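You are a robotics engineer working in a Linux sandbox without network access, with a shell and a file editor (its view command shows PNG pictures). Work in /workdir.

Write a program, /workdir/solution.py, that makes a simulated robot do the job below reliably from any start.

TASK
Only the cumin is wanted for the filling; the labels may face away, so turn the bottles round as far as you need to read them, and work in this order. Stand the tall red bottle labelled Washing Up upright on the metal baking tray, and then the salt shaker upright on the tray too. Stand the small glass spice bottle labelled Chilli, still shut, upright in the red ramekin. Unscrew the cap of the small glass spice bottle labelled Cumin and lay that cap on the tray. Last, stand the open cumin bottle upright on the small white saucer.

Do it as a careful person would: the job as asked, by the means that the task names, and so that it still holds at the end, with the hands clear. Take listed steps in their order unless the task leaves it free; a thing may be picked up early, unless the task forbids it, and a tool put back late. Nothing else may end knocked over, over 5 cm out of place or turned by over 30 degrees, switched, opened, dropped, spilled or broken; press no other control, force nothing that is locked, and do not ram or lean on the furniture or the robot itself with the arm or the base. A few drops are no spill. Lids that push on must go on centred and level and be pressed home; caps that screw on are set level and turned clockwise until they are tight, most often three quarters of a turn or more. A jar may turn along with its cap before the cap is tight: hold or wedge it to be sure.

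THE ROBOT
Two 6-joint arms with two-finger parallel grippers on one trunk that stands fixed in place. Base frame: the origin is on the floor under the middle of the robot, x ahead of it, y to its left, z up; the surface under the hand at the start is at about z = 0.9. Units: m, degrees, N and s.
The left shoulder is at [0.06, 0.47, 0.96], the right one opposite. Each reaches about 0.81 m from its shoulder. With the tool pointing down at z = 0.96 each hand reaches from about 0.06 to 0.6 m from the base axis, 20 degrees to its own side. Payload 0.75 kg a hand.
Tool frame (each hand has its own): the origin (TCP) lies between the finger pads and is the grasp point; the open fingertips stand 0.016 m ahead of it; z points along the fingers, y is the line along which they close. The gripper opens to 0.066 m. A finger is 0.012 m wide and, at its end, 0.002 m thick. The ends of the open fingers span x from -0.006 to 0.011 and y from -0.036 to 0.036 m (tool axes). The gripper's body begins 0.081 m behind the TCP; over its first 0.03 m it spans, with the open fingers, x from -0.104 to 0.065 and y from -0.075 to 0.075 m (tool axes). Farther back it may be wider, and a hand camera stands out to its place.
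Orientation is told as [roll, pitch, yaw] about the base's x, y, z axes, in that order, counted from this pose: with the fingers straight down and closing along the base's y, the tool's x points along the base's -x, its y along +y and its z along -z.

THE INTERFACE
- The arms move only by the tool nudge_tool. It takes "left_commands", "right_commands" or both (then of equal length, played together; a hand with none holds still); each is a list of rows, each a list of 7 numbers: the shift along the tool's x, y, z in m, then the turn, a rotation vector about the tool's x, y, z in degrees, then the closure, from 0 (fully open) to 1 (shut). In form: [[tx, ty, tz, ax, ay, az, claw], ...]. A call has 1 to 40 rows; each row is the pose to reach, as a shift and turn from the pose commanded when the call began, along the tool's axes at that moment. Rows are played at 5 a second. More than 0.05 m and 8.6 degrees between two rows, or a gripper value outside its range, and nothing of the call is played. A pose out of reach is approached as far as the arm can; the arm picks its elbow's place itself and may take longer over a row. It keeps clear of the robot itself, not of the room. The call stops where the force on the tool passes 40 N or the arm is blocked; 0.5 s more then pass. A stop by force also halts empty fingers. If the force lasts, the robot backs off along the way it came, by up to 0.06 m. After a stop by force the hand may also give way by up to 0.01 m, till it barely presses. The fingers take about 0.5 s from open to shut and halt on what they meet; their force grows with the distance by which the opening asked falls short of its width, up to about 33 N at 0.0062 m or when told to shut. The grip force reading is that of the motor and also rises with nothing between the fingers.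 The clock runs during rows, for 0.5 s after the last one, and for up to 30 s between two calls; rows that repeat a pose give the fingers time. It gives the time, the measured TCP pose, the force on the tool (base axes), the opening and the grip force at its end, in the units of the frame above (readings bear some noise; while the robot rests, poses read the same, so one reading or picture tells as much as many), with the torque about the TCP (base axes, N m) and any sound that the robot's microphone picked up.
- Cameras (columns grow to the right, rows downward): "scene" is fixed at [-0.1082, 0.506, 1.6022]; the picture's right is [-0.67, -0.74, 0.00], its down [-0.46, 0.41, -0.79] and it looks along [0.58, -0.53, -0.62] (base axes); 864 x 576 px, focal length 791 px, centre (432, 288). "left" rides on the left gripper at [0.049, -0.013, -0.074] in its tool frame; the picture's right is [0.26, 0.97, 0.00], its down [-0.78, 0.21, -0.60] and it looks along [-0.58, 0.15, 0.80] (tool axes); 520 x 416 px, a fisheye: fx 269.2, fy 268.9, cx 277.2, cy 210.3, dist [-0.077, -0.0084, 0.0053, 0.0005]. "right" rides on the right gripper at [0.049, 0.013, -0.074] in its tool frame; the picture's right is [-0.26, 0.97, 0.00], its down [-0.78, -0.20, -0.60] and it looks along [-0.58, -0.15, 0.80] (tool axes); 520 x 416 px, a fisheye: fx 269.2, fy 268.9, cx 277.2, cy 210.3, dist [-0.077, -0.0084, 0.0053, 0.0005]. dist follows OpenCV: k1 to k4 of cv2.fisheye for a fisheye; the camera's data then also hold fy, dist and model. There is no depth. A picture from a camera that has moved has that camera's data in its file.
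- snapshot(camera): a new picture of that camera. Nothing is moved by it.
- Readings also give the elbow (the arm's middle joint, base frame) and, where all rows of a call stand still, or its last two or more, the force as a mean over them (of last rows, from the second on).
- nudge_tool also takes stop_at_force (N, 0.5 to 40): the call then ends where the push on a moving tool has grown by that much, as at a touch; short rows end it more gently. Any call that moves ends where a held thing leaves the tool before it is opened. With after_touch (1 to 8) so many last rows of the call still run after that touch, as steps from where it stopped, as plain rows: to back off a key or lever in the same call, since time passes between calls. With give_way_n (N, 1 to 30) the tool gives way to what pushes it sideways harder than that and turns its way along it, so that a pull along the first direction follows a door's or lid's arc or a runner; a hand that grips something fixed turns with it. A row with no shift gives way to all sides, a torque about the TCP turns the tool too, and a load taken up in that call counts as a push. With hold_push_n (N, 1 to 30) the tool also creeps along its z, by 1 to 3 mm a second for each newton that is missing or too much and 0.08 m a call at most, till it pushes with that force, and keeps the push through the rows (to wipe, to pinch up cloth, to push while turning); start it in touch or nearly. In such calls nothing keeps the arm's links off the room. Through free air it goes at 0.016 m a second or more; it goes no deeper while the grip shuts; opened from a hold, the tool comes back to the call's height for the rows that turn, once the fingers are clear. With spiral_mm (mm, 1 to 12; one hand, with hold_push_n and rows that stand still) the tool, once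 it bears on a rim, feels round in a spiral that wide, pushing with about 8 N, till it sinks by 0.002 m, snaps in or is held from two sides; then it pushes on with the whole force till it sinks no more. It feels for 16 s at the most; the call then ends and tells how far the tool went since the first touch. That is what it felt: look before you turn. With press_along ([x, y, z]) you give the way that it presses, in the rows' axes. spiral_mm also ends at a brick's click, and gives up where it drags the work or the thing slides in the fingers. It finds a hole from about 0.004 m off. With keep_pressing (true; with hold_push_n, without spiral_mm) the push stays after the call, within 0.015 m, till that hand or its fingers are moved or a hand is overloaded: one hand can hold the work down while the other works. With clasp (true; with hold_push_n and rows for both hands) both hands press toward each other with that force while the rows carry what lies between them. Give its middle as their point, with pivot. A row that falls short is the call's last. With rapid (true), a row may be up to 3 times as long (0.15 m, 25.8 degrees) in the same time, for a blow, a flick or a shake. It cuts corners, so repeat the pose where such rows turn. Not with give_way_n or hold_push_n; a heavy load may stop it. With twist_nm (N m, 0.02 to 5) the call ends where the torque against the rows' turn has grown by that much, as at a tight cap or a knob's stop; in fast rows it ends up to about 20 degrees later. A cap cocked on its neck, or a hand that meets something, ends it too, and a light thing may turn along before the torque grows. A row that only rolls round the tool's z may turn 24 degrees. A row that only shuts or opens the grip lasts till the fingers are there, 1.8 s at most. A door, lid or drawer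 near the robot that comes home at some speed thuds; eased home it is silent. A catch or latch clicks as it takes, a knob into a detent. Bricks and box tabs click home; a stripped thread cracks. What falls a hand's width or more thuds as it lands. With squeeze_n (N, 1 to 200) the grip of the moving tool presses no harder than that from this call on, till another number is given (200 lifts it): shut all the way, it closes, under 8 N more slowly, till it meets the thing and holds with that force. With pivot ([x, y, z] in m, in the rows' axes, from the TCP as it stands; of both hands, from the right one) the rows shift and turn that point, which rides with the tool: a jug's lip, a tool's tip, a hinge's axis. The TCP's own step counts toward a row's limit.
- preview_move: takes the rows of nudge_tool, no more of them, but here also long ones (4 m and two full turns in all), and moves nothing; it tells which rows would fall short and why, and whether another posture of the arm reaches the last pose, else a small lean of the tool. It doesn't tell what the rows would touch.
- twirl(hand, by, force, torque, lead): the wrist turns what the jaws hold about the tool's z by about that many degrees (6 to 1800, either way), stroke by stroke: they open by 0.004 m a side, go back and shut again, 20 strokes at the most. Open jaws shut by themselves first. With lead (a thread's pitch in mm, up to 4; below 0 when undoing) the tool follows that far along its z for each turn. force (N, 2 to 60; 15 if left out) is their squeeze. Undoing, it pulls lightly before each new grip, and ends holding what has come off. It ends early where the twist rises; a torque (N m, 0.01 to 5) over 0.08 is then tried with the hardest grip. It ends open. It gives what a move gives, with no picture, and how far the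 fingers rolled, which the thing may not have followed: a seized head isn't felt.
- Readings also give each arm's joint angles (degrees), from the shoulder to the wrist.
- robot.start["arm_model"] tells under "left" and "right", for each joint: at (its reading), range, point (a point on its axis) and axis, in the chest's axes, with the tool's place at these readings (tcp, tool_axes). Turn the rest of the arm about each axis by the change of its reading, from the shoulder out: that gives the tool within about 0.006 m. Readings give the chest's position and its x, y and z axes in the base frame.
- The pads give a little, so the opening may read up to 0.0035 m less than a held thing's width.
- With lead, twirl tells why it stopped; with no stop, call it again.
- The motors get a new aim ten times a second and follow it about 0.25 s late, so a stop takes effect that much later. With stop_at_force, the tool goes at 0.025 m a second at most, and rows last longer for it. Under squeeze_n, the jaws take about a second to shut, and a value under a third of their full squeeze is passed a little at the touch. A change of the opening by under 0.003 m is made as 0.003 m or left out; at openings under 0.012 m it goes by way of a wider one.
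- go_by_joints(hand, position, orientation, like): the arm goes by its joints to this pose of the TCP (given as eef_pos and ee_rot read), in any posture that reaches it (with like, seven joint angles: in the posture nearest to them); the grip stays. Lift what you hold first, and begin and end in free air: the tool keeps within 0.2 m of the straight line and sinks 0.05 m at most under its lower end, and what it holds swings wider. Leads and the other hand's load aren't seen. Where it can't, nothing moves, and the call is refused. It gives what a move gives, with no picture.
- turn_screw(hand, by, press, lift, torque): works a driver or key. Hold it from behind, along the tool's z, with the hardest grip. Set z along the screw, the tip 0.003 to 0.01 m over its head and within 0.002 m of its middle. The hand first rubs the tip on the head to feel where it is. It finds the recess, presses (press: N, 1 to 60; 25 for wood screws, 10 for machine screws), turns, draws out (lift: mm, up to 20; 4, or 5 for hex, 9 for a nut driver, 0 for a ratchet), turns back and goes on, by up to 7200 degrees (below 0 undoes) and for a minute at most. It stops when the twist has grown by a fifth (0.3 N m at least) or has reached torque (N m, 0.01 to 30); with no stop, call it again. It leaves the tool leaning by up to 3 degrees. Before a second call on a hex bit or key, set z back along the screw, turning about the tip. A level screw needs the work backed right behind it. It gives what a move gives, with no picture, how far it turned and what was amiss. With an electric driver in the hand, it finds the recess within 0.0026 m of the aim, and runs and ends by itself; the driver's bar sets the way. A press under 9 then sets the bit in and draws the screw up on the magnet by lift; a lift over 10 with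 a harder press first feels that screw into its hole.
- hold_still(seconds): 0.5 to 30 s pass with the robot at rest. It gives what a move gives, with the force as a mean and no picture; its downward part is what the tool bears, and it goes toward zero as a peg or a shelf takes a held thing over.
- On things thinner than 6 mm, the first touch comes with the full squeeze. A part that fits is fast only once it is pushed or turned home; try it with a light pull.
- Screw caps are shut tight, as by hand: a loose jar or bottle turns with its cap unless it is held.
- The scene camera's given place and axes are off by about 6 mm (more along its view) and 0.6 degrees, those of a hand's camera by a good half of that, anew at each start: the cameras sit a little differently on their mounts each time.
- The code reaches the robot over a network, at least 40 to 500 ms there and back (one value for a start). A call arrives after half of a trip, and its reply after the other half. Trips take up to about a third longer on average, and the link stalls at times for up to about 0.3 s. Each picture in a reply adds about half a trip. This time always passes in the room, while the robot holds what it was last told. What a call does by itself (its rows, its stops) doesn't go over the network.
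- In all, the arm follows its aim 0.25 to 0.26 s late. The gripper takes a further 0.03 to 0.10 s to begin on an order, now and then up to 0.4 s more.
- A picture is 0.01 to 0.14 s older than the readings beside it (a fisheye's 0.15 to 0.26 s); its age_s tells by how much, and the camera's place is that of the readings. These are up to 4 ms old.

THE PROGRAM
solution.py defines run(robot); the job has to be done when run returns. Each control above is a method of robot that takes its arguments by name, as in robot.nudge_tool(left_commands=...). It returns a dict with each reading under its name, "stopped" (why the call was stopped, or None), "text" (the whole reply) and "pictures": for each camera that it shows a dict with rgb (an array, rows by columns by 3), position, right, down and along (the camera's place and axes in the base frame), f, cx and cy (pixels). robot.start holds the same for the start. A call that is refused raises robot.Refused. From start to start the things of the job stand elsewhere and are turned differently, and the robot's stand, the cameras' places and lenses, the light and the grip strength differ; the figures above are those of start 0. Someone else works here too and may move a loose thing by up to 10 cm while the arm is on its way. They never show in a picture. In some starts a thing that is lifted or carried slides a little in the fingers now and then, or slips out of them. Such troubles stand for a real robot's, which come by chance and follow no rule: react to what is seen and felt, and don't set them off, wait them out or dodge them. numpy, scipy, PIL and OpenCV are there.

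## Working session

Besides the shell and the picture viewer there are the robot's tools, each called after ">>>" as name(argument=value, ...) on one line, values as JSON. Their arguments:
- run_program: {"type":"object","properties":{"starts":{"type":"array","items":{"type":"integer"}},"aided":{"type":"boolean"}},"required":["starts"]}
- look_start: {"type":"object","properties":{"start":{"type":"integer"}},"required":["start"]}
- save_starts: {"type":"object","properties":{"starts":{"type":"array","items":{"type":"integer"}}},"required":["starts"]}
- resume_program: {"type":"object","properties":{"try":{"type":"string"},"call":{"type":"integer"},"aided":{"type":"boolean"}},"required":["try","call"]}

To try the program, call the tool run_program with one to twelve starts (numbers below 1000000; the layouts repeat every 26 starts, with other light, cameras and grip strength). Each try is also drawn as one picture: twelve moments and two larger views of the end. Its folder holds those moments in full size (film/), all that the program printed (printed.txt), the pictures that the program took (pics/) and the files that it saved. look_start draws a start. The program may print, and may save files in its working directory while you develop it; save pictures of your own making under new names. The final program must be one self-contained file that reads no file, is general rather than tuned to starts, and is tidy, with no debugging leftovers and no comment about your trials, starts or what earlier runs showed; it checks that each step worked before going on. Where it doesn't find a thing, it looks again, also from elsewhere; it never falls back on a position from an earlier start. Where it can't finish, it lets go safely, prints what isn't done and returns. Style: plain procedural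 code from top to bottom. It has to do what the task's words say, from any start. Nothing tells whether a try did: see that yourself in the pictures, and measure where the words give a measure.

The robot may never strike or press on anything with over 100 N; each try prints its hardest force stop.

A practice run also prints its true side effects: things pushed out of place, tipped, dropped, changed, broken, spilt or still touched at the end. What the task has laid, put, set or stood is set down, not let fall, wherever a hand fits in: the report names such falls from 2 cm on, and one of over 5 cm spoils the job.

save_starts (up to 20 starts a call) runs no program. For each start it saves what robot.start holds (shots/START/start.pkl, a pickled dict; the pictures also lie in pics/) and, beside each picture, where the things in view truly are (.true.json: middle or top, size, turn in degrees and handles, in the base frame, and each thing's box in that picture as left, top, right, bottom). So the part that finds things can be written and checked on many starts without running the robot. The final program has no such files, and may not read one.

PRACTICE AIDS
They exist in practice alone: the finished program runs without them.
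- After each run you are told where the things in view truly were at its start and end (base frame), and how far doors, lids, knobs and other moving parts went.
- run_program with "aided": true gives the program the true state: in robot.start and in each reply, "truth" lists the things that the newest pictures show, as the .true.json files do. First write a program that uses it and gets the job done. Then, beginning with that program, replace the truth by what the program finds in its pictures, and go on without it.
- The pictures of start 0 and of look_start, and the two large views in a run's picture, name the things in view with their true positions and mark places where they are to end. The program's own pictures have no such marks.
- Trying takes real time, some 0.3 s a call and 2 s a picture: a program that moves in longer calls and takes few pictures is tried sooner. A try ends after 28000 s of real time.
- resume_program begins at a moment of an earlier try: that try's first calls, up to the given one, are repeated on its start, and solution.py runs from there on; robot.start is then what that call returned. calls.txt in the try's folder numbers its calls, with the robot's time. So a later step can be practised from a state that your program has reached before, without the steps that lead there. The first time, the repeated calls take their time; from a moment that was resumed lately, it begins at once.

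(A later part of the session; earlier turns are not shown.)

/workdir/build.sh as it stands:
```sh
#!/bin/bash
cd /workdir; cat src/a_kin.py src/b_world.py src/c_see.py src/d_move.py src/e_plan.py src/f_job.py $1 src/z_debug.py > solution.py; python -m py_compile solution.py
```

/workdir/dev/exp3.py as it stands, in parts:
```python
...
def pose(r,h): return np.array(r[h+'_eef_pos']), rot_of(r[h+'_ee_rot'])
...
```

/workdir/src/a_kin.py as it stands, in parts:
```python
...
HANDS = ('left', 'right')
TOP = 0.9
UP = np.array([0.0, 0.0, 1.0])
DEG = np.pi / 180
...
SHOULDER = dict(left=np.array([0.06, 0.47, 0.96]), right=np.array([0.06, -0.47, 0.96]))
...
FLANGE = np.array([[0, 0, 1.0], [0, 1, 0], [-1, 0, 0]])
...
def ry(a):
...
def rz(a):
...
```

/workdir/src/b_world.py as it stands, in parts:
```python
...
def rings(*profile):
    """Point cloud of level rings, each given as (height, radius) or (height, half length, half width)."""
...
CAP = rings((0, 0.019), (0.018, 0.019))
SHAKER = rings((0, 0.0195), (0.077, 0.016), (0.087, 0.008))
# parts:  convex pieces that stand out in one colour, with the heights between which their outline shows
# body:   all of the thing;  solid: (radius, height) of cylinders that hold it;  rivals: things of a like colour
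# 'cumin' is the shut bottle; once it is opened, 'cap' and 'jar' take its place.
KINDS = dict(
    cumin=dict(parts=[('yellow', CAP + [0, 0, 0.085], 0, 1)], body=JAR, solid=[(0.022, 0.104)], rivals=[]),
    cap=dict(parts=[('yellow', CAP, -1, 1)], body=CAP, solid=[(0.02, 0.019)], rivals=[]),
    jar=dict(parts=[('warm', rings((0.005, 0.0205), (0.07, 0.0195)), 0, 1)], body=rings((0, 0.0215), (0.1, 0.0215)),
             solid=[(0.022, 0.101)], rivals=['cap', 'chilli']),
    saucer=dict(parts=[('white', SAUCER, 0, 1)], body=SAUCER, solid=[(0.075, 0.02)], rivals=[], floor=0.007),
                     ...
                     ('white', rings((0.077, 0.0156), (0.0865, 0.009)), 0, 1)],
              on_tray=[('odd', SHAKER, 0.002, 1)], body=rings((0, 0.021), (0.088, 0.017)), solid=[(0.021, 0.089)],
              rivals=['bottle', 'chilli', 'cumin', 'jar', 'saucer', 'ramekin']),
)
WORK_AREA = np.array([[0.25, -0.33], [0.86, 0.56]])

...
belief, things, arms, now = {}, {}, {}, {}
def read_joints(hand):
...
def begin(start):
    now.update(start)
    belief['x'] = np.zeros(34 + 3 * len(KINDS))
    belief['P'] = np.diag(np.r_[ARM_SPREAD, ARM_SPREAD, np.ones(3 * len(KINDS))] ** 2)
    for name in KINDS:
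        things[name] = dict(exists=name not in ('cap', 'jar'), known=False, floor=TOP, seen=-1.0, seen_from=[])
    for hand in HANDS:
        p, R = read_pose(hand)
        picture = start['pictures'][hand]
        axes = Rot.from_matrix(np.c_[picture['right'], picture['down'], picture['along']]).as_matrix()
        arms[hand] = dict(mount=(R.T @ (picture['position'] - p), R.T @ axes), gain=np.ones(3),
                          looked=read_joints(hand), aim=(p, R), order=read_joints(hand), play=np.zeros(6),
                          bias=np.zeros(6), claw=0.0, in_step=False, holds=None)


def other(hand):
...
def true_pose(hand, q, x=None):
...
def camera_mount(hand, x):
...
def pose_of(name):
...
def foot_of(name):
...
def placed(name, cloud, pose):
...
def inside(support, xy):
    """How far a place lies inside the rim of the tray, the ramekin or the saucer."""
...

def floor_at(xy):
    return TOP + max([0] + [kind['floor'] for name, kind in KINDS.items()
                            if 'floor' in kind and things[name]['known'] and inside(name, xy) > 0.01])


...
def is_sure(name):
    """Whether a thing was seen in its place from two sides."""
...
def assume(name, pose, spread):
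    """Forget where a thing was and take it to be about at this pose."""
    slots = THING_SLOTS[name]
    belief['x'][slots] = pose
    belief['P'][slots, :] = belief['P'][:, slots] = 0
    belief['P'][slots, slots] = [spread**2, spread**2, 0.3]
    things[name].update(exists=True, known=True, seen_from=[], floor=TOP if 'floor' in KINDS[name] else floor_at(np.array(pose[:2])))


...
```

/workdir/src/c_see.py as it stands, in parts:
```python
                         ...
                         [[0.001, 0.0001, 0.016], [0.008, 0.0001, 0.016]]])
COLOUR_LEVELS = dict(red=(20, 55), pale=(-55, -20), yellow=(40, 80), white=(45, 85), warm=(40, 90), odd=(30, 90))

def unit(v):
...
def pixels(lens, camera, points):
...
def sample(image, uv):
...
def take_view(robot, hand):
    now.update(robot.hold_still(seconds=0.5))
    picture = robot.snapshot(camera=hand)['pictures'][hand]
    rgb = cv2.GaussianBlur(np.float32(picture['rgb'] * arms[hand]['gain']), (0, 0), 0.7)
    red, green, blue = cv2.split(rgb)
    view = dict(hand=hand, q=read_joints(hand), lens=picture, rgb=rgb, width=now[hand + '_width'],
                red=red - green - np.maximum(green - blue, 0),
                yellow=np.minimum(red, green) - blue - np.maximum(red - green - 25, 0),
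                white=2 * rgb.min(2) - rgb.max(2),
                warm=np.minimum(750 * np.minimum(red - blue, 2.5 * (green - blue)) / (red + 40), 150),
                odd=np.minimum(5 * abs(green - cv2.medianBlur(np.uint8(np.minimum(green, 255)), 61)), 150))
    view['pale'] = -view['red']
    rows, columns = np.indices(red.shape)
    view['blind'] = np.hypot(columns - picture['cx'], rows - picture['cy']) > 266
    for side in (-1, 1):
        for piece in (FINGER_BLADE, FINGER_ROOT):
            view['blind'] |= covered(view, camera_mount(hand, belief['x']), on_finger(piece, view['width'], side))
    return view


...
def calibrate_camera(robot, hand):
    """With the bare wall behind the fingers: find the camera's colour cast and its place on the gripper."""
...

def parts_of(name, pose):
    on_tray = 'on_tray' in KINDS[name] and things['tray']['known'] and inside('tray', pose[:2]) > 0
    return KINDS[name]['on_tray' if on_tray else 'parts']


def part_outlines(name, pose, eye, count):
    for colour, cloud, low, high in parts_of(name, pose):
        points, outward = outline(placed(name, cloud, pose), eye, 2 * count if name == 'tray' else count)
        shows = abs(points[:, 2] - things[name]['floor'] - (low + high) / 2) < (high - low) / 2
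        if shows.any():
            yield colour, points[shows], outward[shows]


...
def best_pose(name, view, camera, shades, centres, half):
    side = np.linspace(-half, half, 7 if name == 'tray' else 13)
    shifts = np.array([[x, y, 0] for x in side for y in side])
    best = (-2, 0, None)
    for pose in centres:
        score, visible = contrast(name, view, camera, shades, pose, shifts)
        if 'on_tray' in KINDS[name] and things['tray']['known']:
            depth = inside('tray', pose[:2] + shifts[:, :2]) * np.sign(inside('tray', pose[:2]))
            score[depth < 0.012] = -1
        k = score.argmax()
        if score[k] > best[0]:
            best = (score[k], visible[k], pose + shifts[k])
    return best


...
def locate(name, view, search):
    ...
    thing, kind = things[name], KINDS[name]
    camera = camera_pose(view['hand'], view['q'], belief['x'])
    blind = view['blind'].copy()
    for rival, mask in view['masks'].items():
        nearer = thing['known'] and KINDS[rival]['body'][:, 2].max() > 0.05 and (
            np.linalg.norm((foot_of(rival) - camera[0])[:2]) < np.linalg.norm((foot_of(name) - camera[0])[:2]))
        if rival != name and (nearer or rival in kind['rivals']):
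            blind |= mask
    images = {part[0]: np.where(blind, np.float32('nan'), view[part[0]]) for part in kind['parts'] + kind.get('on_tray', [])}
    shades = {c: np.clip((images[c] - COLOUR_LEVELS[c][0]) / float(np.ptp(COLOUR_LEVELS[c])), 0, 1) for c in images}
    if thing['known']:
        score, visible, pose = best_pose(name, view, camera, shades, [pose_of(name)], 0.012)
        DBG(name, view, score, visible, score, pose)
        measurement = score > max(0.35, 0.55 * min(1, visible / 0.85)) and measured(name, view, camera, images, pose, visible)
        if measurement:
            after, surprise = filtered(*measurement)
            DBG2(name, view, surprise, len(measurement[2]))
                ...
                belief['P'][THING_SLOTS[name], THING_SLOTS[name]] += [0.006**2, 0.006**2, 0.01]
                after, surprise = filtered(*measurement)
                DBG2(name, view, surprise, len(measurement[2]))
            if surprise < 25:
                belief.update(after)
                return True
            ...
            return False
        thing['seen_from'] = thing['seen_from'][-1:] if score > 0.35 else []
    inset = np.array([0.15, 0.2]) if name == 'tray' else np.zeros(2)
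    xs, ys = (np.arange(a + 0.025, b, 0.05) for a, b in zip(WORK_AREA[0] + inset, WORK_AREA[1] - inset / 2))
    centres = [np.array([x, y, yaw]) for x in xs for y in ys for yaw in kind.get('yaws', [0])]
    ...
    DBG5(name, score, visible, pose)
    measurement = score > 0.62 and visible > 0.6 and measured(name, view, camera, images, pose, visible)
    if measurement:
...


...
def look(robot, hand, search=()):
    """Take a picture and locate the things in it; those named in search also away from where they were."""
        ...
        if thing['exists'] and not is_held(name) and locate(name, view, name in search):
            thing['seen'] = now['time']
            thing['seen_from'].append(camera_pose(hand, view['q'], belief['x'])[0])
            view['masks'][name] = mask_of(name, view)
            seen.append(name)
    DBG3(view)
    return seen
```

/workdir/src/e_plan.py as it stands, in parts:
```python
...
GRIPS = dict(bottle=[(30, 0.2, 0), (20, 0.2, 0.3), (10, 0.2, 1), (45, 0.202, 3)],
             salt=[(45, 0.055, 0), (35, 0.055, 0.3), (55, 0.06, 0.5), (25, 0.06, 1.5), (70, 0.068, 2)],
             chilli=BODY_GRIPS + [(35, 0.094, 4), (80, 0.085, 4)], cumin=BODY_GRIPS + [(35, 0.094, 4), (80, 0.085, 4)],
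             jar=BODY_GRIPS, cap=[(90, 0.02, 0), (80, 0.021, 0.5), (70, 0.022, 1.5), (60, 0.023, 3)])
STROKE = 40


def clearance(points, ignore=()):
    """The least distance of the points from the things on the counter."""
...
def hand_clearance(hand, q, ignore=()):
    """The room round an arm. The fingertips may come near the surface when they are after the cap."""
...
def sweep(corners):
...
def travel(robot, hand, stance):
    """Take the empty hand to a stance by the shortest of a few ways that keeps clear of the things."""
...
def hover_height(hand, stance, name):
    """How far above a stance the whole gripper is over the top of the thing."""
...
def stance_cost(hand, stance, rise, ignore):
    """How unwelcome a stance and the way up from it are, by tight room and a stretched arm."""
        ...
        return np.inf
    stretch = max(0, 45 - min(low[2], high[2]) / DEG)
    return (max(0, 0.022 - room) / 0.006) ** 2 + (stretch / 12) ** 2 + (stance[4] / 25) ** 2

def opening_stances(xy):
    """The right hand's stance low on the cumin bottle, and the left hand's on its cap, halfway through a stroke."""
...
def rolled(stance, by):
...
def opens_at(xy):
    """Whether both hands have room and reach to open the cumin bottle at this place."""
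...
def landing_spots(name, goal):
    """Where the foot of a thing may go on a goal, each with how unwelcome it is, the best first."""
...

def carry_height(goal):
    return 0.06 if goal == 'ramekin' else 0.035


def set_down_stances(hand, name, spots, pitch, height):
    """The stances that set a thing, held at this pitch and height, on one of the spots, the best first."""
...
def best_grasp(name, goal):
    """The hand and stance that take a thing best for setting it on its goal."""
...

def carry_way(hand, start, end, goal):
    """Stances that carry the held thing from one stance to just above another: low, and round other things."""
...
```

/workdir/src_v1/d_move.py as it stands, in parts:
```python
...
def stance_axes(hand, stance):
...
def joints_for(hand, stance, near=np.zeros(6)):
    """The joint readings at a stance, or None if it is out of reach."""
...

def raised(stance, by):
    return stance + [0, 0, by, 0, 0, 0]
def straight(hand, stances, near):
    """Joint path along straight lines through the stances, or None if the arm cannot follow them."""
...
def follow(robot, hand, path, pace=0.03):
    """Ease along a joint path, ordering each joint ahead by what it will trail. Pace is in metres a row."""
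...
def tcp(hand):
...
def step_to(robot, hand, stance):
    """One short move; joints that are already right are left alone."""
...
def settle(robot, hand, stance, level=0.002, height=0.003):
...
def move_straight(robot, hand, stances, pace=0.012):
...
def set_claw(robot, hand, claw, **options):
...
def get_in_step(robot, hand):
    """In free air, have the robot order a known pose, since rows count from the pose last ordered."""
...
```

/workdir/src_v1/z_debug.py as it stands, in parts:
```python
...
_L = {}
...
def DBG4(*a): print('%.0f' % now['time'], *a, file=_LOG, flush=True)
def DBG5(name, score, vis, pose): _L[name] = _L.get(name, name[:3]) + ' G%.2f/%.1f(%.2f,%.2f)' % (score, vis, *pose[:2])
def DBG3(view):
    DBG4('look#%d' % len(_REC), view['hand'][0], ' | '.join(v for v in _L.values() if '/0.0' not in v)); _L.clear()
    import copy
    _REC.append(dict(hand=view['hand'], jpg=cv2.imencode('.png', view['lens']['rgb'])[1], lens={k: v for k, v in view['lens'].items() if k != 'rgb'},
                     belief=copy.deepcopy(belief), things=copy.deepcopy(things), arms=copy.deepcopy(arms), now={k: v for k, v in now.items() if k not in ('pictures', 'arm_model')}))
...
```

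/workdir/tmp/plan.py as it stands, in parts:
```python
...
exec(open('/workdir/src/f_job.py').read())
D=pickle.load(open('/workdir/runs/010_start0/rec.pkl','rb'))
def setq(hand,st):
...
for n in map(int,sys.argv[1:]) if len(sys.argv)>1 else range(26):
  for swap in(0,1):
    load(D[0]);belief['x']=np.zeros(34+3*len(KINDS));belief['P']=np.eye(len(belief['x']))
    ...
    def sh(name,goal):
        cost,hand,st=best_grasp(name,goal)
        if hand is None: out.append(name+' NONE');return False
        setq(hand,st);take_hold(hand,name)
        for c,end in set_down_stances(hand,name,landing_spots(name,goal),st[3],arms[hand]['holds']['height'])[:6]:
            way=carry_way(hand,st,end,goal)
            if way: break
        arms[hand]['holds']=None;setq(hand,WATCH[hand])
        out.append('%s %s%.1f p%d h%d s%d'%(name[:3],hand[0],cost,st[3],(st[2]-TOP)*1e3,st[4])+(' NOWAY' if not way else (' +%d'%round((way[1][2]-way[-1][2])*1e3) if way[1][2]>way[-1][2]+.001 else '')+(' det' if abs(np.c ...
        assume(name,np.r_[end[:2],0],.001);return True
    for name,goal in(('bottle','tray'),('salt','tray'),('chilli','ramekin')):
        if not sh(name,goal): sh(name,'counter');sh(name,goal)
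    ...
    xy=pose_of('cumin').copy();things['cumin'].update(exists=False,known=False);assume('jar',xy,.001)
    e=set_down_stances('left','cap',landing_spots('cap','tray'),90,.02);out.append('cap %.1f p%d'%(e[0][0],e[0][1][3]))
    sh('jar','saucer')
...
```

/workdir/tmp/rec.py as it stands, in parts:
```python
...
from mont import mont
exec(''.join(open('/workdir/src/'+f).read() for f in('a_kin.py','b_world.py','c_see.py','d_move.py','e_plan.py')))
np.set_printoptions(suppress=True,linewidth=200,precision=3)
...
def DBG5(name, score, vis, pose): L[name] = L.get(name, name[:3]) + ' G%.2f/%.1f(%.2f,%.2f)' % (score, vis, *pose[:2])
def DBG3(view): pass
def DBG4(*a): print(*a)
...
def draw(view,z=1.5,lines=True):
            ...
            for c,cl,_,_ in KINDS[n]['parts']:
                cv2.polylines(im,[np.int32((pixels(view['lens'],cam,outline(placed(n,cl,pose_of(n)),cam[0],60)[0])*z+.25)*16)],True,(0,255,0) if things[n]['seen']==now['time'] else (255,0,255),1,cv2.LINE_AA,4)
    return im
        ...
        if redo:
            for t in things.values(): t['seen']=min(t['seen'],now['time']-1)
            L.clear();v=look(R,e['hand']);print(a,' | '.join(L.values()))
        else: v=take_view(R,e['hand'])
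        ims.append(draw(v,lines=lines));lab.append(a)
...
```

```bash
cd /workdir; cp -r src src_v2; python - <<'E'
import re
def sub(f,a,b,n=1):
    s=open('src/'+f).read(); assert s.count(a)>=1,(f,a); open('src/'+f,'w').write(s.replace(a,b) if n==0 else s.replace(a,b,n))
# world
sub('b_world.py','''    jar=dict(parts=[('warm', rings((0.005, 0.0205), (0.07, 0.0195)), 0, 1)], body=rings((0, 0.0215), (0.1, 0.0215)),
             solid=[(0.022, 0.101)], rivals=['cap', 'chilli']),''',
'''    jar=dict(parts=[('lit', CUMIN, 0, 0.05), ('warm', CUMIN, 0.055, 1)], served=[('warm', CUMIN, 0, 1)],
             body=rings((0, 0.0215), (0.1, 0.0215)), solid=[(0.022, 0.101)], rivals=['cap', 'chilli']),''')
sub('b_world.py',"SHAKER = rings(","CUMIN = rings((0.004, 0.021), (0.07, 0.02))\nSHAKER = rings(")
sub('b_world.py',"on_tray=[('odd', SHAKER, 0.002, 1)]","served=[('dim', SHAKER, 0.002, 1)]")
sub('b_world.py',"# body:   all","# served: the parts to go by instead while the thing stands on something bright\n# body:   all")
sub('b_world.py',"WORK_AREA =","SUPPORTS = ('tray', 'saucer', 'ramekin')\nWORK_AREA =")
sub('b_world.py','''def floor_at(xy):
    return TOP + max([0] + [kind['floor'] for name, kind in KINDS.items()
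                            if 'floor' in kind and things[name]['known'] and inside(name, xy) > 0.01])
''','''def floor_at(xy):
    return TOP + max(KINDS[name]['floor'] * (things[name]['known'] and inside(name, xy) > 0.01) for name in SUPPORTS)
''')
sub('b_world.py',"floor=TOP if 'floor' in KINDS[name] else floor_at(np.array(pose[:2])))","floor=TOP if name in SUPPORTS else floor_at(pose[:2]))")
sub('b_world.py',"floor=TOP, seen=-1.0, seen_from=[])","floor=TOP, seen_from=[])")
# see
sub('c_see.py',"warm=(40, 90), odd=(30, 90))","warm=(30, 80), lit=(60, 120),\n                     dim=(25, 55))")
sub('c_see.py','''    view = dict(hand=hand''','''    smooth = np.float32(cv2.medianBlur(np.uint8(np.minimum(green, 255)), 7))
    around = cv2.morphologyEx(smooth, cv2.MORPH_CLOSE, cv2.getStructuringElement(cv2.MORPH_ELLIPSE, (25, 25)))
    view = dict(hand=hand''')
sub('c_see.py',"odd=np.minimum(5 * abs(green - cv2.medianBlur(np.uint8(np.minimum(green, 255)), 61)), 150))","lit=2 * red - blue, dim=np.minimum(500 * (around - smooth) / (around + 10), 150))")
sub('c_see.py','''def parts_of(name, pose):
    on_tray = 'on_tray' in KINDS[name] and things['tray']['known'] and inside('tray', pose[:2]) > 0
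    return KINDS[name]['on_tray' if on_tray else 'parts']


def part_outlines(name, pose, eye, count):
    for colour, cloud, low, high in parts_of(name, pose):
''','''def part_outlines(name, pose, eye, count):
    kind = KINDS[name]
    for colour, cloud, low, high in kind['served' if 'served' in kind and floor_at(pose[:2]) > TOP else 'parts']:
''')
sub('c_see.py','''        if 'on_tray' in KINDS[name] and things['tray']['known']:
            depth = inside('tray', pose[:2] + shifts[:, :2]) * np.sign(inside('tray', pose[:2]))
            score[depth < 0.012] = -1
''','''        for support in SUPPORTS:
            if 'served' in KINDS[name] and things[support]['known']:
                score[inside(support, pose[:2] + shifts[:, :2]) * np.sign(inside(support, pose[:2]) - 0.01) < 0.012] = -1
''')
sub('c_see.py',"kind.get('on_tray', [])","kind.get('served', [])")
sub('c_see.py',"        thing['seen_from'] = thing['seen_from'][-1:] if score > 0.35 else []\n","")
sub('c_see.py',"    measurement = score > 0.62 and visible > 0.6 and","    measurement = score > (0.8 if thing['seen_from'] else 0.62) and visible > 0.6 and")
sub('c_see.py',"            thing['seen'] = now['time']\n","")
sub('c_see.py',"    DBG3(view)\n    return seen\n",'''    DBG3(view, seen)
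    return seen


def held_face(robot, hand):
    """The near side of the held thing from its top down, a pixel to the millimetre, as the hand's camera sees it."""
    view = take_view(robot, hand)
    DBG3(view, None)
    return np.nan_to_num(sample(view['rgb'], pixels(view['lens'], camera_mount(hand, belief['x']), arms[hand]['holds']['face'])))


def slide_of(robot, hand):
    """How far the held thing has slid down in the fingers since it was gripped."""
    held = arms[hand]['holds']
    if held['name'] == 'cap':
        return 0
    match = cv2.matchTemplate(held_face(robot, hand), held['picture'][:-45], cv2.TM_CCOEFF_NORMED)
    DBG4('slide', match.argmax(), round(float(match.max()), 2), round(float(match[0, 0]), 2), now[hand + '_width'])
    return match.argmax() / 1000
''')
# move
sub('d_move.py','''def raised(stance, by):''','''def stance_of(hand):
    """The stance that the hand is in."""
    p, R = true_pose(hand, read_joints(hand))
    level = stance_axes(hand, np.r_[p, 0, 0, 0]) @ FLANGE.T
    M = level.T @ R @ FLANGE.T
    pitch = np.arctan2(-M[2, 0], M[0, 0] if M[2, 0] < -0.996 else np.hypot(M[0, 0], M[1, 0]))
    swing = 0 if M[2, 0] < -0.996 else np.arctan2(M[1, 0], M[0, 0])
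    M = (rz(swing) @ ry(pitch)).T @ M
    return np.r_[p, np.array([pitch, swing, np.arctan2(M[2, 1], M[1, 1])]) / DEG]


def raised(stance, by):''')
# plan
sub('e_plan.py',"STROKE = 40\n","STROKE = 40\nLIFT = 0.035\n")
sub('e_plan.py',"max(0, 45 - min(low[2], high[2]) / DEG)","max(0, 58 - min(low[2], high[2]) / DEG)")
sub('e_plan.py','''def carry_height(goal):
    return 0.06 if goal == 'ramekin' else 0.035


''','')
s=open('src/e_plan.py').read()
s=s[:s.index('def carry_way')]+'''def ground(xy, radius):
    """The height that a thing of this radius has to pass at these places, with a ramp up to each rim."""
    return TOP + np.max([KINDS[name]['body'][:, 2].max() * np.clip((inside(name, xy) + radius + 0.035) / 0.025, 0, 1)
                         for name in SUPPORTS if things[name]['known']] + [0 * xy[:, 0]], 0)


def carry_way(hand, end):
    """Stances that carry the held thing to above a stance: low, over rims and round other things."""
    held, start = arms[hand]['holds'], stance_of(hand)
    aside = np.r_[unit(np.cross(end[:3] - start[:3], UP)), 0, 0, 0]
    best = (-np.inf, None)
    for extra in (0, 0.03, 0.06, 0.1, 0.14):
        for share, detour in [(0.5, 0)] + [(s, d * side) for d in (0.04, 0.08, 0.12) for s in (0.5, 0.2, 0.8) for side in (1, -1)]:
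            bend = start + share * (end - start) + detour * aside
            way = np.r_[np.linspace(start, bend, 10), np.linspace(bend, end, 10)[1:]]
            way[:, 2] = ground(way[:, :2], KINDS[held['name']]['solid'][0][0]) + LIFT + extra + held['height']
            path = straight(hand, [start, *way], read_joints(hand))
            if path is not None:
                path = path[-1::-2]
                load = np.array([p - LIFT * UP + held['body'] @ R.T for p, R in (true_pose(hand, q) for q in path)])
                room = [min(hand_clearance(hand, q), clearance(points, SUPPORTS) + 0.005) for q, points in zip(path, load)]
                if load[..., 0].min() > 0.3 or detour == 0:
                    best = max(best, (min(room) - min(0.015, room[0], room[-1]) + 0.002, [start, *way]), key=lambda pair: pair[0])
            if best[0] >= 0:
                return best[1]
    return best[1] if best[0] > -0.008 else None


def best_way(hand, pitch, goal):
    """The way to the best stance for setting the held thing on its goal, and that stance."""
    name, height = arms[hand]['holds']['name'], arms[hand]['holds']['height']
    for _, end in set_down_stances(hand, name, landing_spots(name, goal), pitch, height)[:6]:
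        way = carry_way(hand, end)
        if way:
            return way, end
    return None, None
'''
open('src/e_plan.py','w').write(s)
E
cat > src/f_job.py <<'E'


# ---------------------------------------------------------------- the job

STEPS = [('bottle', 'tray', 'stand the washing-up bottle on the tray'),
         ('salt', 'tray', 'stand the salt shaker on the tray'),
         ('chilli', 'ramekin', 'stand the chilli bottle in the ramekin'),
         ('cap', 'tray', 'unscrew the cap of the cumin bottle and lay it on the tray'),
         ('jar', 'saucer', 'stand the open cumin bottle on the saucer')]
WATCH = dict(left=np.array([0.33, 0.26, 1.27, 68, 0, 0]), right=np.array([0.3, -0.22, 1.24, 70, 0, 0]))
VIEWPOINTS = [('left', WATCH['left']), ('right', WATCH['right']),
              ('left', np.array([0.3, 0.39, 1.28, 72, 0, 0])), ('left', np.array([0.27, 0.14, 1.24, 68, 0, 0])),
              ('right', np.array([0.29, -0.06, 1.2, 64, 0, 0])), ('right', np.array([0.42, -0.12, 1.19, 62, 0, 0])),
              ('left', np.array([0.45, 0.22, 1.27, 55, 0, 0])), ('left', np.array([0.24, 0.46, 1.28, 68, 0, 0])),
              ('left', np.array([0.42, 0.42, 1.27, 60, 0, 0]))]


def is_at(hand, stance):
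    return np.linalg.norm(tcp(hand) - stance[:3]) < 0.03


def stand_by(robot, hand):
    if not is_at(hand, WATCH[hand]):
        travel(robot, hand, WATCH[hand])
    if not arms[hand]['in_step']:
        get_in_step(robot, hand)


def get_ready(robot):
    for hand in HANDS:
        q = read_joints(hand)
        tucked = joints_for(hand, np.r_[SHOULDER[hand][:2] + 0.28 * np.array([np.cos(q[0]), np.sin(q[0])]), 1.28, 65, 0, 0])
        follow(robot, hand, sweep([q, tucked]))
        get_in_step(robot, hand)
    for hand in ('right', 'left'):
        for y, roll in ((0.45, 0), (0.3, 0), (0.4, 40)):
            travel(robot, hand, np.array([0.45, y if hand == 'left' else y - 0.7, 1.34, 5, 0, roll]))
            if calibrate_camera(robot, hand):
                break
            DBG4('calibration failed', hand)
        stand_by(robot, hand)


def survey(robot, names, least=2):
    """Look from one viewpoint after another until each of these things has been seen anew from two sides."""
    names = [name for name in names if name in things and things[name]['exists']]
    for name in names:
        things[name]['seen_from'] = []
    for count, (hand, stance) in enumerate(VIEWPOINTS, 1):
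        stand_by(robot, other(hand))
        if not is_at(hand, stance):
            travel(robot, hand, stance)
        look(robot, hand, KINDS)
        if count >= least and all(is_sure(name) for name in names):
            break
    stand_by(robot, hand)
    DBG4('SURVEY', count, 'missing', [name for name in names if not is_sure(name)])


def peek(robot, hand, name, stance):
    """From just short of a thing, check that it still stands where the stance expects it."""
    hover = raised(stance, hover_height(hand, stance, name))
    for back, pitch in ((0.035, 50), (0.06, 42), (0.09, 35)):
        spot = np.r_[hover[:3] - back * unit(stance_axes(hand, stance)[:, 2] * [1, 1, 0]), max(pitch, stance[3]), stance[4:]]
        while joints_for(hand, spot) is not None and hand_clearance(hand, joints_for(hand, spot)) < 0.012:
            spot = raised(spot, 0.02)
        if travel(robot, hand, spot):
            return name in look(robot, hand) and np.linalg.norm(pose_of(name)[:2] - stance[:2]) < 0.012
    return False


def has_grip(hand):
    return now[hand + '_width'] > 0.01


def grip(robot, hand, name, stance):
    """Lower the open fingers round a thing and shut them. False, with the hand clear of it, if that fails."""
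    if not peek(robot, hand, name, stance):
        DBG4('NOT SEEN', name)
        return False
    stance = np.r_[pose_of(name)[:2], stance[2:]]
    hover = raised(stance, hover_height(hand, stance, name))
    if not (travel(robot, hand, hover) and settle(robot, hand, hover)):
        return False
    if move_straight(robot, hand, [hover, stance]) and settle(robot, hand, stance):
        set_claw(robot, hand, 1)
        DBG4('closed', hand, name, now[hand + '_width'], now[hand + '_gripper_force'])
        if has_grip(hand):
            return True
    let_go(robot, hand, name)
    return False


def take_hold(robot, hand, name):
    """Note how a thing that was just gripped sits in the hand."""
    p, R = true_pose(hand, read_joints(hand))
    top, radius = foot_of(name) + KINDS[name]['body'][:, 2].max() * UP, now[hand + '_width'] / 2
    face = [[top - radius * np.cross(R[:, 1], UP) + across * R[:, 1] - down * UP for across in np.arange(-0.008, 0.0081, 0.001)]
            for down in np.arange(0, 0.11, 0.001)]
    arms[hand]['holds'] = dict(name=name, body=(placed(name, KINDS[name]['body'], pose_of(name)) - p) @ R,
                               face=(face - p) @ R, width=2 * radius, height=p[2] - things[name]['floor'])
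    arms[hand]['holds']['picture'] = held_face(robot, hand)


def let_go(robot, hand, name):
    """Open the fingers and rise clear of the thing."""
    if arms[hand]['holds']:
        arms[hand]['holds'] = None
        assume(name, np.r_[tcp(hand)[:2], pose_of(name)[2]], 0.01)
    set_claw(robot, hand, 0)
    for share in (1, 0.8, 0.6):
        stance = stance_of(hand)
        if move_straight(robot, hand, [stance, raised(stance, max(0.02, share * hover_height(hand, stance, name)))]):
            break


def set_down(robot, hand, stance):
    """Lower the held thing, at the end in small steps until the hand stops following, and let go of it."""
    if has_grip(hand):
        near = raised(stance, 0.016 + slide_of(robot, hand))
        if tcp(hand)[2] > near[2]:
            move_straight(robot, hand, [stance_of(hand), near])
    stuck = stops = 0
    while stuck < 2 and stops < 4 and tcp(hand)[2] > stance[2] - 0.02 and has_grip(hand):
        z = tcp(hand)[2]
        if step_to(robot, hand, raised(stance, z - stance[2] - 0.004)):
            stuck = stuck + 1 if tcp(hand)[2] > z - 0.0015 else 0
        else:
            stops += 1
        DBG4('  down', np.round((tcp(hand) - stance[:3]) * 1e3, 1), now[hand + '_ft_force'], now[hand + '_width'])
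    let_go(robot, hand, arms[hand]['holds']['name'])


def set_down_here(robot, hand):
    stance = stance_of(hand)
    stance[2] = floor_at(stance[:2]) + arms[hand]['holds']['height']
    set_down(robot, hand, stance)


def stays_put(robot, hand, goal):
    """Whether the goal is still where it was last seen."""
    before = pose_of(goal).copy()
    look(robot, hand)
    if is_at(other(hand), WATCH[other(hand)]):
        look(robot, other(hand), [goal])
    return np.linalg.norm((pose_of(goal) - before)[:2]) < 0.006


def carry(robot, hand, pitch, goal):
    """Take the lifted thing to its goal, following the goal if that is moved, and set it down."""
    for _ in range(4):
        way, end = best_way(hand, pitch, goal)
        if way is None or not has_grip(hand):
            DBG4('NO WAY')
            break
        DBG4('way', np.round([way[0], way[1], way[10], way[-1]], 3).tolist())
        if move_straight(robot, hand, way, 0.016) and settle(robot, hand, way[-1]) and has_grip(hand):
            DBG4('carried', now[hand + '_width'])
            if goal == 'counter' or stays_put(robot, hand, goal):
                return set_down(robot, hand, end)
    set_down_here(robot, hand)


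def shift(robot, name, goal):
    """One attempt at moving a thing to a goal. False if no hand can do that from where it stands."""
    cost, hand, stance = best_grasp(name, goal)
    DBG4('PLAN', name, goal, round(cost, 2), hand, stance if stance is None else np.round(stance, 3).tolist())
    if hand is None:
        return False
    if grip(robot, hand, name, stance):
        take_hold(robot, hand, name)
        stance[:3] = tcp(hand)
        lifted = move_straight(robot, hand, [stance, raised(stance, LIFT)])
        DBG4('lifted', now[hand + '_width'])
        if lifted and now[hand + '_width'] > arms[hand]['holds']['width'] - 0.003 and slide_of(robot, hand) < 0.009:
            carry(robot, hand, stance[3], goal)
        else:
            DBG4('SLID')
            set_down(robot, hand, stance)
    stand_by(robot, hand)
    return True


def unscrew(robot, top):
    """Turn the cap anticlockwise, stroke by stroke, until a light pull lifts it off the bottle in the right hand."""
    first, last = rolled(top, STROKE), rolled(top, -STROKE)
    for stroke in range(12):
        if not (move_straight(robot, 'left', [last if stroke else top, first], 0.03) and settle(robot, 'left', first)):
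            return False
        set_claw(robot, 'left', 1)
        if not (has_grip('left') and has_grip('right') and move_straight(robot, 'left', [first, last], 0.025)):
            return False
        if stroke >= 2:
            apart = tcp('left')[2] - tcp('right')[2]
            step_to(robot, 'left', np.r_[last[:2], tcp('left')[2] + 0.01, last[3:]])
            DBG4('pull', stroke, round((tcp('left')[2] - tcp('right')[2] - apart) * 1e3, 1), now['left_width'], now['right_width'])
            if tcp('left')[2] - tcp('right')[2] > apart + 0.005:
                return move_straight(robot, 'left', [raised(last, 0.01), raised(last, 0.035)]) and has_grip('right')
            step_to(robot, 'left', last)
        set_claw(robot, 'left', 0.24)
    return False


def lay_cap_down(robot):
    """With the cap just off and in the left hand: take it aside and lay it on the tray."""
    things['cumin'].update(exists=False, known=False)
    assume('jar', pose_of('cumin'), 0.004)
    assume('cap', np.r_[tcp('left')[:2], 0], 0.004)
    things['cap']['floor'] = tcp('left')[2] - GRIPS['cap'][0][1]
    take_hold(robot, 'left', 'cap')
    stance = stance_of('left')
    away = np.r_[stance[:2] + 0.1 * unit(stance[:2] - SHOULDER['right'][:2]), stance[2], 90, 0, 0]
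    move_straight(robot, 'left', [stance, away], 0.018)
    carry(robot, 'left', 90, 'tray')


def open_cumin(robot):
    """One attempt at holding the cumin bottle, taking its cap off and laying that on the tray."""
    if not grip(robot, 'right', 'cumin', opening_stances(pose_of('cumin')[:2])[0]):
        return
    DBG4('holding', now['right_width'])
    assume('cumin', pose_of('cumin').copy(), 0.004)
    top = opening_stances(pose_of('cumin')[:2])[1]
    hover = raised(top, 0.05)
    outside = hover + np.r_[0.1 * unit(SHOULDER['left'][:2] - top[:2]), 0.04, 0, 0, 0]
    if travel(robot, 'left', outside) and move_straight(robot, 'left', [outside, hover], 0.02):
        if 'cumin' in look(robot, 'left'):
            top[:2] = hover[:2] = pose_of('cumin')[:2]
            set_claw(robot, 'left', 0.15)
            if settle(robot, 'left', hover) and move_straight(robot, 'left', [hover, top]) and unscrew(robot, top):
                lay_cap_down(robot)
        if things['cumin']['exists']:
            set_claw(robot, 'left', 0)
            move_straight(robot, 'left', [stance_of('left'), hover, outside])
    stand_by(robot, 'left')
    let_go(robot, 'right', 'cumin' if things['cumin']['exists'] else 'jar')


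def is_done(name, goal):
    margin = dict(tray=0.008 + KINDS[name]['solid'][0][0], ramekin=0.02, saucer=0.055)[goal]
    return things[name]['exists'] and is_sure(name) and inside(goal, pose_of(name)[:2]) > margin


def steps_left():
    return [step for step in STEPS if not is_done(*step[:2])]


def attempt(robot, name, goal):
    """One attempt at a step, or at what has to come first for it. False if its things cannot be found."""
    if not things[name]['exists']:
        name = 'cumin'
    if not (things[name]['seen_from'] and things[goal]['seen_from']):
        survey(robot, [name, goal])
        return bool(things[name]['seen_from'] and things[goal]['seen_from'])
    if name == 'cumin' and opens_at(pose_of(name)[:2]):
        open_cumin(robot)
    elif name == 'cumin' or not shift(robot, name, goal):
        shift(robot, name, 'counter')
    survey(robot, ['cumin', 'cap', 'jar', goal] if name == 'cumin' else [name, goal])
    return True


def run(robot):
    begin(robot.start)
    try:
        get_ready(robot)
        survey(robot, KINDS, 5)
        for _ in range(24):
            if not steps_left():
                survey(robot, KINDS)
            if not steps_left() or not attempt(robot, *steps_left()[0][:2]):
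                break
    except robot.Refused as refusal:
        print('The robot refused a call:', refusal)
        for hand in HANDS:
            if arms[hand]['holds']:
                set_down_here(robot, hand)
    for _, _, words in steps_left():
        print('Not done:', words)
E
python - <<'E'
s=open('/workdir/src/z_debug.py').read()
s=s.replace("def DBG3(view):\n    DBG4('look#%d' % len(_REC), view['hand'][0], ' | '.join(v for v in _L.values() if '/0.0' not in v)); _L.clear()",
"def DBG3(view, seen):\n    DBG4(('face#%d' if seen is None else 'look#%d') % len(_REC), view['hand'][0], ' | '.join(v + ('' if k in seen else ' X') for k, v in _L.items() if '/0.0' not in v)); _L.clear()")
s=s.replace("_REC.append(dict(hand","_REC.append(dict(seen=seen, hand")
open('/workdir/src/z_debug.py','w').write(s)
s=open('/workdir/tmp/rec.py').read()
s=s.replace("def DBG3(view): pass","def DBG3(view,seen): view_seen[:]=seen or []\nview_seen=[]")
s=s.replace("if things[n]['seen']==now['time']","if n in view_seen")
s=s.replace("            for t in things.values(): t['seen']=min(t['seen'],now['time']-1)\n","")
s=s.replace("v=look(R,e['hand']);print","look(R,e['hand']);v=take_view(R,e['hand']);print")
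s=s.replace("        else: v=take_view(R,e['hand'])","        else: v=take_view(R,e['hand']);view_seen[:]=e.get('seen') or []")
open('/workdir/tmp/rec.py','w').write(s)
s=open('/workdir/tmp/plan.py').read()
a=s.index("        setq(hand,st);take_hold");b=s.index("        assume(name,np.r_[end[:2],0],.001)")
s=s[:a]+'''        setq(hand,st);now[hand+'_width']=.04;take_hold(None,hand,name);setq(hand,raised(st,LIFT))
        assert abs(stance_of(hand)-raised(st,LIFT)).max()<1e-3,(stance_of(hand),st)
        way,end=best_way(hand,st[3],goal);h=arms[hand]['holds']['height']
        arms[hand]['holds']=None;setq(hand,WATCH[hand])
        if not way: out.append(name+' NOWAY');return True
        bend=min(joints_for(hand,w)[2] for w in way)/DEG;ex=way[-1][2]-h-LIFT-ground(way[-1][None,:2],.02)[0]
        out.append('%s %s%.1f p%d h%d s%d b%d'%(name[:3],hand[0],cost,st[3],(st[2]-TOP)*1e3,st[4],bend)+(' +%d'%round(ex*1e3) if ex>.001 else '')+(' det' if abs(np.cross((way[10]-way[1])[:3],unit((way[-1]-way[1])[:3]*[1,1,0]))[2])>.01 else ''))
'''+s[b:]
s=s.replace("D=pickle","held_face=lambda *a:None\nD=pickle").replace("for swap in(0,1):","for swap in(n%2,):").replace("'cap %.1f p%d'%(e[0][0],e[0][1][3])","'cap %.1f p%d b%d'%(e[0][0],e[0][1][3],joints_for('left',raised(e[0][1],.05))[2]/DEG)")
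open('/workdir/tmp/plan.py','w').write(s)
E
./build.sh; python tmp/plan.py
```

```text
0 bot l0.3 p20 h200 s0 b62 | sal l0.4 p45 h55 s0 b78 | chi r4.0 p35 h93 s0 b58 | cum l0.0 p30 h61 s0 b107 | True | cap 1.7 p80 b57 | jar l0.0 p30 h61 s0 b65 1s
1 bot l0.3 p20 h200 s0 b62 | sal l3.4 p45 h55 s-40 b61 det | chi r4.0 p35 h93 s0 b58 | cum l0.0 p30 h61 s0 b118 | True | cap 1.7 p80 b57 | jar l0.0 p30 h61 s0 b65 1s
2 bot l0.3 p20 h200 s0 b62 | sal l0.2 p45 h55 s0 b69 det | chi l6.0 p22 h61 s0 b49 | cap 1.7 p80 b57 | jar l0.0 p30 h61 s0 b65 1s
3 bot l0.3 p20 h200 s0 b62 | sal l0.0 p45 h55 s0 b75 | chi r4.0 p35 h93 s0 b58 | cum l0.0 p30 h61 s0 b108 | True | cap 1.7 p80 b57 | jar l0.0 p30 h61 s0 b65 1s
4 bot l0.3 p20 h200 s0 b62 | sal l2.1 p55 h59 s-20 b61 det | chi r4.8 p35 h93 s-20 b54 det | cum l0.0 p30 h61 s0 b108 | True | cap 1.7 p80 b57 | jar l0.0 p30 h61 s0 b65 1s
5 bot l0.3 p20 h200 s0 b62 | sal l0.2 p45 h55 s0 b69 det | chi r4.0 p35 h93 s0 b58 | cap 1.7 p80 b57 | jar l0.0 p30 h61 s0 b65 1s
6 bot l0.3 p20 h200 s0 b62 | sal l0.0 p45 h55 s0 b75 | chi r5.1 p35 h93 s-20 b58 | cum l0.0 p30 h61 s0 b101 | True | cap 1.7 p80 b57 | jar l0.0 p30 h61 s0 b65 1s
7 bot l0.3 p20 h200 s0 b62 | sal l0.3 p45 h55 s0 b60 +30 det | chi r4.0 p35 h93 s0 b58 | cum l0.0 p30 h61 s0 b121 | True | cap 1.7 p80 b57 | jar l0.0 p30 h61 s0 b65 1s
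8 bot l0.3 p20 h200 s0 b62 | sal l0.6 p45 h55 s0 b75 det | chi r4.0 p35 h93 s0 b58 | cap 1.7 p80 b57 | jar l0.0 p30 h61 s0 b65 1s
9 bot l0.3 p20 h200 s0 b62 | sal l0.8 p45 h55 s0 b55 +30 det | chi r4.0 p35 h93 s0 b58 | cum l0.0 p30 h61 s0 b119 | True | cap 1.7 p80 b57 | jar l0.0 p30 h61 s0 b65 2s
10 bot l0.3 p20 h200 s0 b62 | sal l0.0 p45 h55 s0 b75 | chi r4.0 p35 h93 s0 b58 | cum l0.0 p30 h61 s0 b96 | True | cap 1.7 p80 b57 | jar l0.0 p30 h61 s0 b65 1s
11 bot l0.3 p20 h200 s0 b62 | sal l0.8 p45 h55 s-20 b69 det | chi r4.0 p35 h93 s0 b58 | cap 1.7 p80 b57 | jar l0.0 p30 h61 s0 b65 1s
12 bot l1.5 p10 h200 s0 b57 det | sal l2.2 p35 h55 s0 b48 +30 det | chilli NONE | chi l0.0 p30 h61 s0 b107 | chi r6.4 p35 h93 s-20 b53 | cum l0.0 p30 h61 s0 b104 | True | cap 6.0 p70 b56 | jar r0.0 p30 h61 s0 b72 2s
13 bot l0.2 p30 h200 s0 b63 | sal l0.2 p45 h55 s0 b75 +30 det | chi l5.6 p22 h61 s0 b65 | cum l0.0 p30 h61 s0 b123 | True | cap 2.9 p70 b74 | jar l0.0 p30 h61 s0 b80 1s
14 bot l1.1 p20 h200 s0 b58 | sal l2.6 p35 h55 s0 b51 +30 det | chilli NONE | chi l0.0 p30 h61 s0 b108 | chi r6.2 p22 h61 s-20 b62 | cum l0.0 p30 h61 s0 b96 | True | cap 5.5 p70 b55 | jar r0.0 p30 h61 s0 b72 2s
15 bot l1.1 p20 h200 s0 b58 | sal l0.2 p45 h55 s0 b66 | chi r6.1 p30 h61 s0 b53 | cap 5.5 p70 b55 | jar r0.0 p30 h61 s0 b72 1s
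16 bot l0.3 p20 h200 s0 b62 | sal l0.0 p45 h55 s0 b75 det | chi r5.6 p35 h93 s0 b45 | cum l0.0 p30 h61 s0 b98 | True | cap 1.7 p80 b57 | jar l0.0 p30 h61 s0 b65 1s
17 bot l0.2 p30 h200 s0 b63 | sal l2.8 p45 h55 s-40 b82 | chi r5.6 p35 h93 s0 b41 | cap 2.9 p70 b74 | jar l0.0 p30 h61 s0 b80 0s
18 bot l1.5 p10 h200 s0 b57 | sal l3.3 p35 h55 s0 b41 +30 det | chilli NONE | chi l0.0 p30 h61 s0 b104 | chi r4.1 p35 h93 s0 b53 | cum l0.0 p30 h61 s0 b89 | True | cap 6.0 p70 b56 | jar r0.0 p30 h61 s0 b72 2s
19 bot l1.5 p10 h200 s0 b57 | sal l2.8 p45 h55 s0 b63 det | chi r4.1 p35 h93 s0 b53 | cum l0.0 p30 h61 s0 b101 | True | cap 6.0 p70 b56 | jar r0.0 p30 h61 s0 b72 1s
20 bot l1.5 p10 h200 s0 b57 | sal l0.3 p35 h55 s0 b61 | chi r6.1 p35 h93 s20 b53 | cap 6.0 p70 b56 | jar r0.0 p30 h61 s0 b83 1s
21 bot l0.7 p20 h200 s0 b58 | sal l2.7 p45 h55 s-40 b68 | chi r6.3 p22 h61 s0 b47 | cap 4.6 p70 b56 | jar l0.0 p30 h61 s0 b70 0s
22 bot l0.3 p20 h200 s0 b62 | sal l0.0 p45 h55 s0 b75 | chi r4.0 p35 h93 s0 b58 | cap 1.7 p80 b57 | jar l0.0 p30 h61 s0 b65 1s
23 bot l0.3 p20 h200 s0 b62 | sal l0.0 p45 h55 s0 b75 | chi r4.0 p35 h93 s0 b58 | cap 1.7 p80 b57 | jar l0.0 p30 h61 s0 b65 1s
24 bot l0.3 p20 h200 s0 b62 | sal l0.8 p45 h55 s-20 b69 det | chi r4.7 p35 h93 s0 b49 | cap 1.7 p80 b57 | jar l0.0 p30 h61 s0 b65 1s
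25 bot l1.5 p10 h200 s0 b57 | sal l0.9 p35 h55 s0 b53 det | chi r4.1 p35 h93 s0 b53 | cum l0.0 p30 h61 s0 b102 | True | cap 6.0 p70 b56 | jar r0.0 p30 h61 s0 b72 1s
```

```bash
cd /workdir; python - <<'E'
import re
s=open('tmp/plan.py').read()
s=s.replace("        cost,hand,st=best_grasp(name,goal)\n","""        cost,hand,st=best_grasp(name,goal)
        if name=='chilli' and goal=='ramekin':
            print(pose_of('chilli')[:2],pose_of('cumin')[:2],pose_of('ramekin')[:2])
            for h in HANDS:
              for p,z,c in GRIPS[name][:6]:
                r=[]
                for sw in(0,-20,20,-40,40):
                    s_=np.r_[foot_of(name)+z*UP,p,sw,0];q=joints_for(h,s_);r.append('%.1f(%d)'%(stance_cost(h,s_,hover_height(h,s_,name),[name]),-99 if q is None else hand_clearance(h,q,[name])*1e3))
                e=set_down_stances(h,name,landing_spots(name,goal),p,z);print('   ',h,p,z,*r,'end',e and round(e[0][0],1))
""")
open('tmp/plan2.py','w').write(s)
E
python tmp/plan2.py 0 3 10 22 | cut -c1-150
```

```text
[0.352 0.114] [0.473 0.101] [ 0.58 -0.05]
    left 30 0.062 0.0(45) inf(45) inf(45) 2.6(45) 2.6(45) end 9.0
    left 40 0.062 0.0(44) 0.6(44) 0.6(44) 2.6(44) 2.6(44) end []
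    left 22 0.062 0.0(34) 0.6(34) 0.6(34) inf(34) inf(34) end 7.6
    left 50 0.065 0.0(46) 0.6(46) 0.6(46) 2.6(39) 2.6(46) end []
    left 65 0.07 0.0(51) 0.6(44) 0.6(51) 2.6(36) 2.6(51) end []
    left 35 0.094 0.0(65) 0.6(60) 0.6(74) 2.6(47) 2.6(76) end []
    right 30 0.062 0.0(45) 0.6(45) 0.6(45) 2.6(45) 2.6(20) end 6.0
    right 40 0.062 0.0(44) 0.6(44) 0.6(41) 4.0(44) 4.1(20) end []
    right 22 0.062 0.0(34) inf(34) inf(34) 2.6(34) 2.6(22) end 4.9
    right 50 0.065 0.5(46) 2.0(46) 2.0(38) inf(46) inf(19) end 7.9
    right 65 0.07 inf(41) inf(-99) inf(-99) inf(-99) inf(-99) end []
    right 35 0.094 0.0(58) 0.6(63) 0.6(44) 2.9(72) 2.9(28) end 0.0
0 bot l0.3 p20 h200 s0 b62 | sal l0.4 p45 h55 s0 b78 | chi r4.0 p35 h93 s0 b58 | cum l0.0 p30 h61 s0 b107 | True | cap 1.7 p80 b57 | jar l0.0 p30 h61 
[0.317 0.015] [0.429 0.063] [ 0.58 -0.05]
    left 30 0.062 0.0(45) inf(27) inf(45) inf(2) 2.6(45) end 9.0
    left 40 0.062 0.0(44) 0.6(25) 0.6(44) inf(2) 2.6(44) end []
    left 22 0.062 0.0(34) 0.6(32) 0.6(34) inf(2) inf(34) end 7.6
    left 50 0.065 0.0(40) 0.6(24) 0.6(46) 7.0(9) 2.6(46) end []
    left 65 0.07 0.0(36) 0.6(30) 0.6(45) 2.6(20) 2.6(51) end []
    left 35 0.094 0.0(48) 0.6(36) 0.6(60) 3.5(16) 2.6(65) end []
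    right 30 0.062 0.0(38) inf(43) inf(30) 2.6(45) 2.6(29) end 6.0
    right 40 0.062 0.0(42) 0.6(44) 0.6(42) 2.6(44) 2.6(44) end []
    right 22 0.062 0.0(34) inf(34) inf(30) 2.6(34) 4.1(14) end 4.9
    right 50 0.065 0.0(44) 0.6(46) 0.6(46) 2.6(46) 2.6(44) end 7.9
    right 65 0.07 0.0(51) 0.6(51) 0.6(49) 2.6(51) 2.6(37) end []
    right 35 0.094 0.0(61) 0.6(57) 0.6(61) 2.6(57) 2.6(53) end 0.0
3 bot l0.3 p20 h200 s0 b62 | sal l0.0 p45 h55 s0 b75 | chi r4.0 p35 h93 s0 b58 | cum l0.0 p30 h61 s0 b108 | True | cap 1.7 p80 b57 | jar l0.0 p30 h61 
[0.386 0.121] [ 0.317 -0.068] [ 0.58 -0.05]
    left 30 0.062 0.0(45) inf(45) inf(45) 2.6(45) 2.6(45) end 9.0
    left 40 0.062 0.0(44) 0.6(44) 0.6(44) 2.6(44) 2.6(44) end []
    left 22 0.062 0.0(34) 0.6(34) 0.6(34) inf(34) inf(34) end 5.3
    left 50 0.065 0.0(46) 0.6(46) 0.6(46) 2.6(46) 2.6(46) end []
    left 65 0.07 0.0(51) 0.6(51) 0.6(51) 2.6(51) 2.6(51) end []
    left 35 0.094 0.0(76) 0.6(76) 0.6(76) 2.6(76) 2.6(76) end []
    right 30 0.062 0.1(20) 0.6(40) 0.7(20) 3.8(45) 3.8(36) end 6.0
    right 40 0.062 0.0(44) 1.1(44) 1.1(44) 10.5(44) 10.5(44) end []
    right 22 0.062 inf(3) 0.6(31) inf(3) 2.9(34) 2.9(28) end 4.9
    right 50 0.065 3.6(46) 8.2(46) 8.2(46) inf(-99) inf(-99) end 7.9
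    right 65 0.07 inf(-99) inf(-99) inf(-99) inf(-99) inf(-99) end []
    right 35 0.094 0.0(52) 0.6(56) 0.6(51) 5.7(60) 5.7(58) end 0.0
10 bot l0.3 p20 h200 s0 b62 | sal l0.0 p45 h55 s0 b75 | chi r4.0 p35 h93 s0 b58 | cum l0.0 p30 h61 s0 b96 | True | cap 1.7 p80 b57 | jar l0.0 p30 h61 
[0.471 0.022] [0.3   0.069] [ 0.58 -0.05]
    left 30 0.062 0.0(27) 0.6(27) 3.0(12) 2.6(27) 4.9(12) end 9.0
    left 40 0.062 0.0(26) 0.6(26) 0.6(26) 2.6(26) 2.6(29) end []
    left 22 0.062 0.0(26) inf(28) inf(-3) 2.6(28) inf(-3) end 5.3
    left 50 0.065 0.0(28) 0.6(28) 0.6(27) 2.7(28) 2.7(28) end []
    left 65 0.07 1.7(33) 3.3(33) 3.3(31) inf(33) inf(31) end []
    left 35 0.094 0.0(35) 0.6(42) 0.6(40) 2.6(38) 2.6(41) end []
    right 30 0.062 0.0(27) 0.6(29) 0.6(24) 2.6(24) 3.0(17) end 6.0
    right 40 0.062 0.0(29) 0.6(35) 0.6(26) 3.0(30) 3.0(22) end []
    right 22 0.062 1.6(14) inf(14) inf(14) 2.6(24) 6.1(10) end 4.9
    right 50 0.065 0.1(32) 1.0(34) 1.0(28) 6.9(34) 6.9(28) end 7.9
    right 65 0.07 inf(35) inf(38) inf(33) inf(-99) inf(-99) end []
    right 35 0.094 0.0(43) 0.6(35) 0.6(41) 2.6(42) 2.6(41) end 0.0
22 bot l0.3 p20 h200 s0 b62 | sal l0.0 p45 h55 s0 b75 | chi r4.0 p35 h93 s0 b58 | cap 1.7 p80 b57 | jar l0.0 p30 h61 s0 b65 1s
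```

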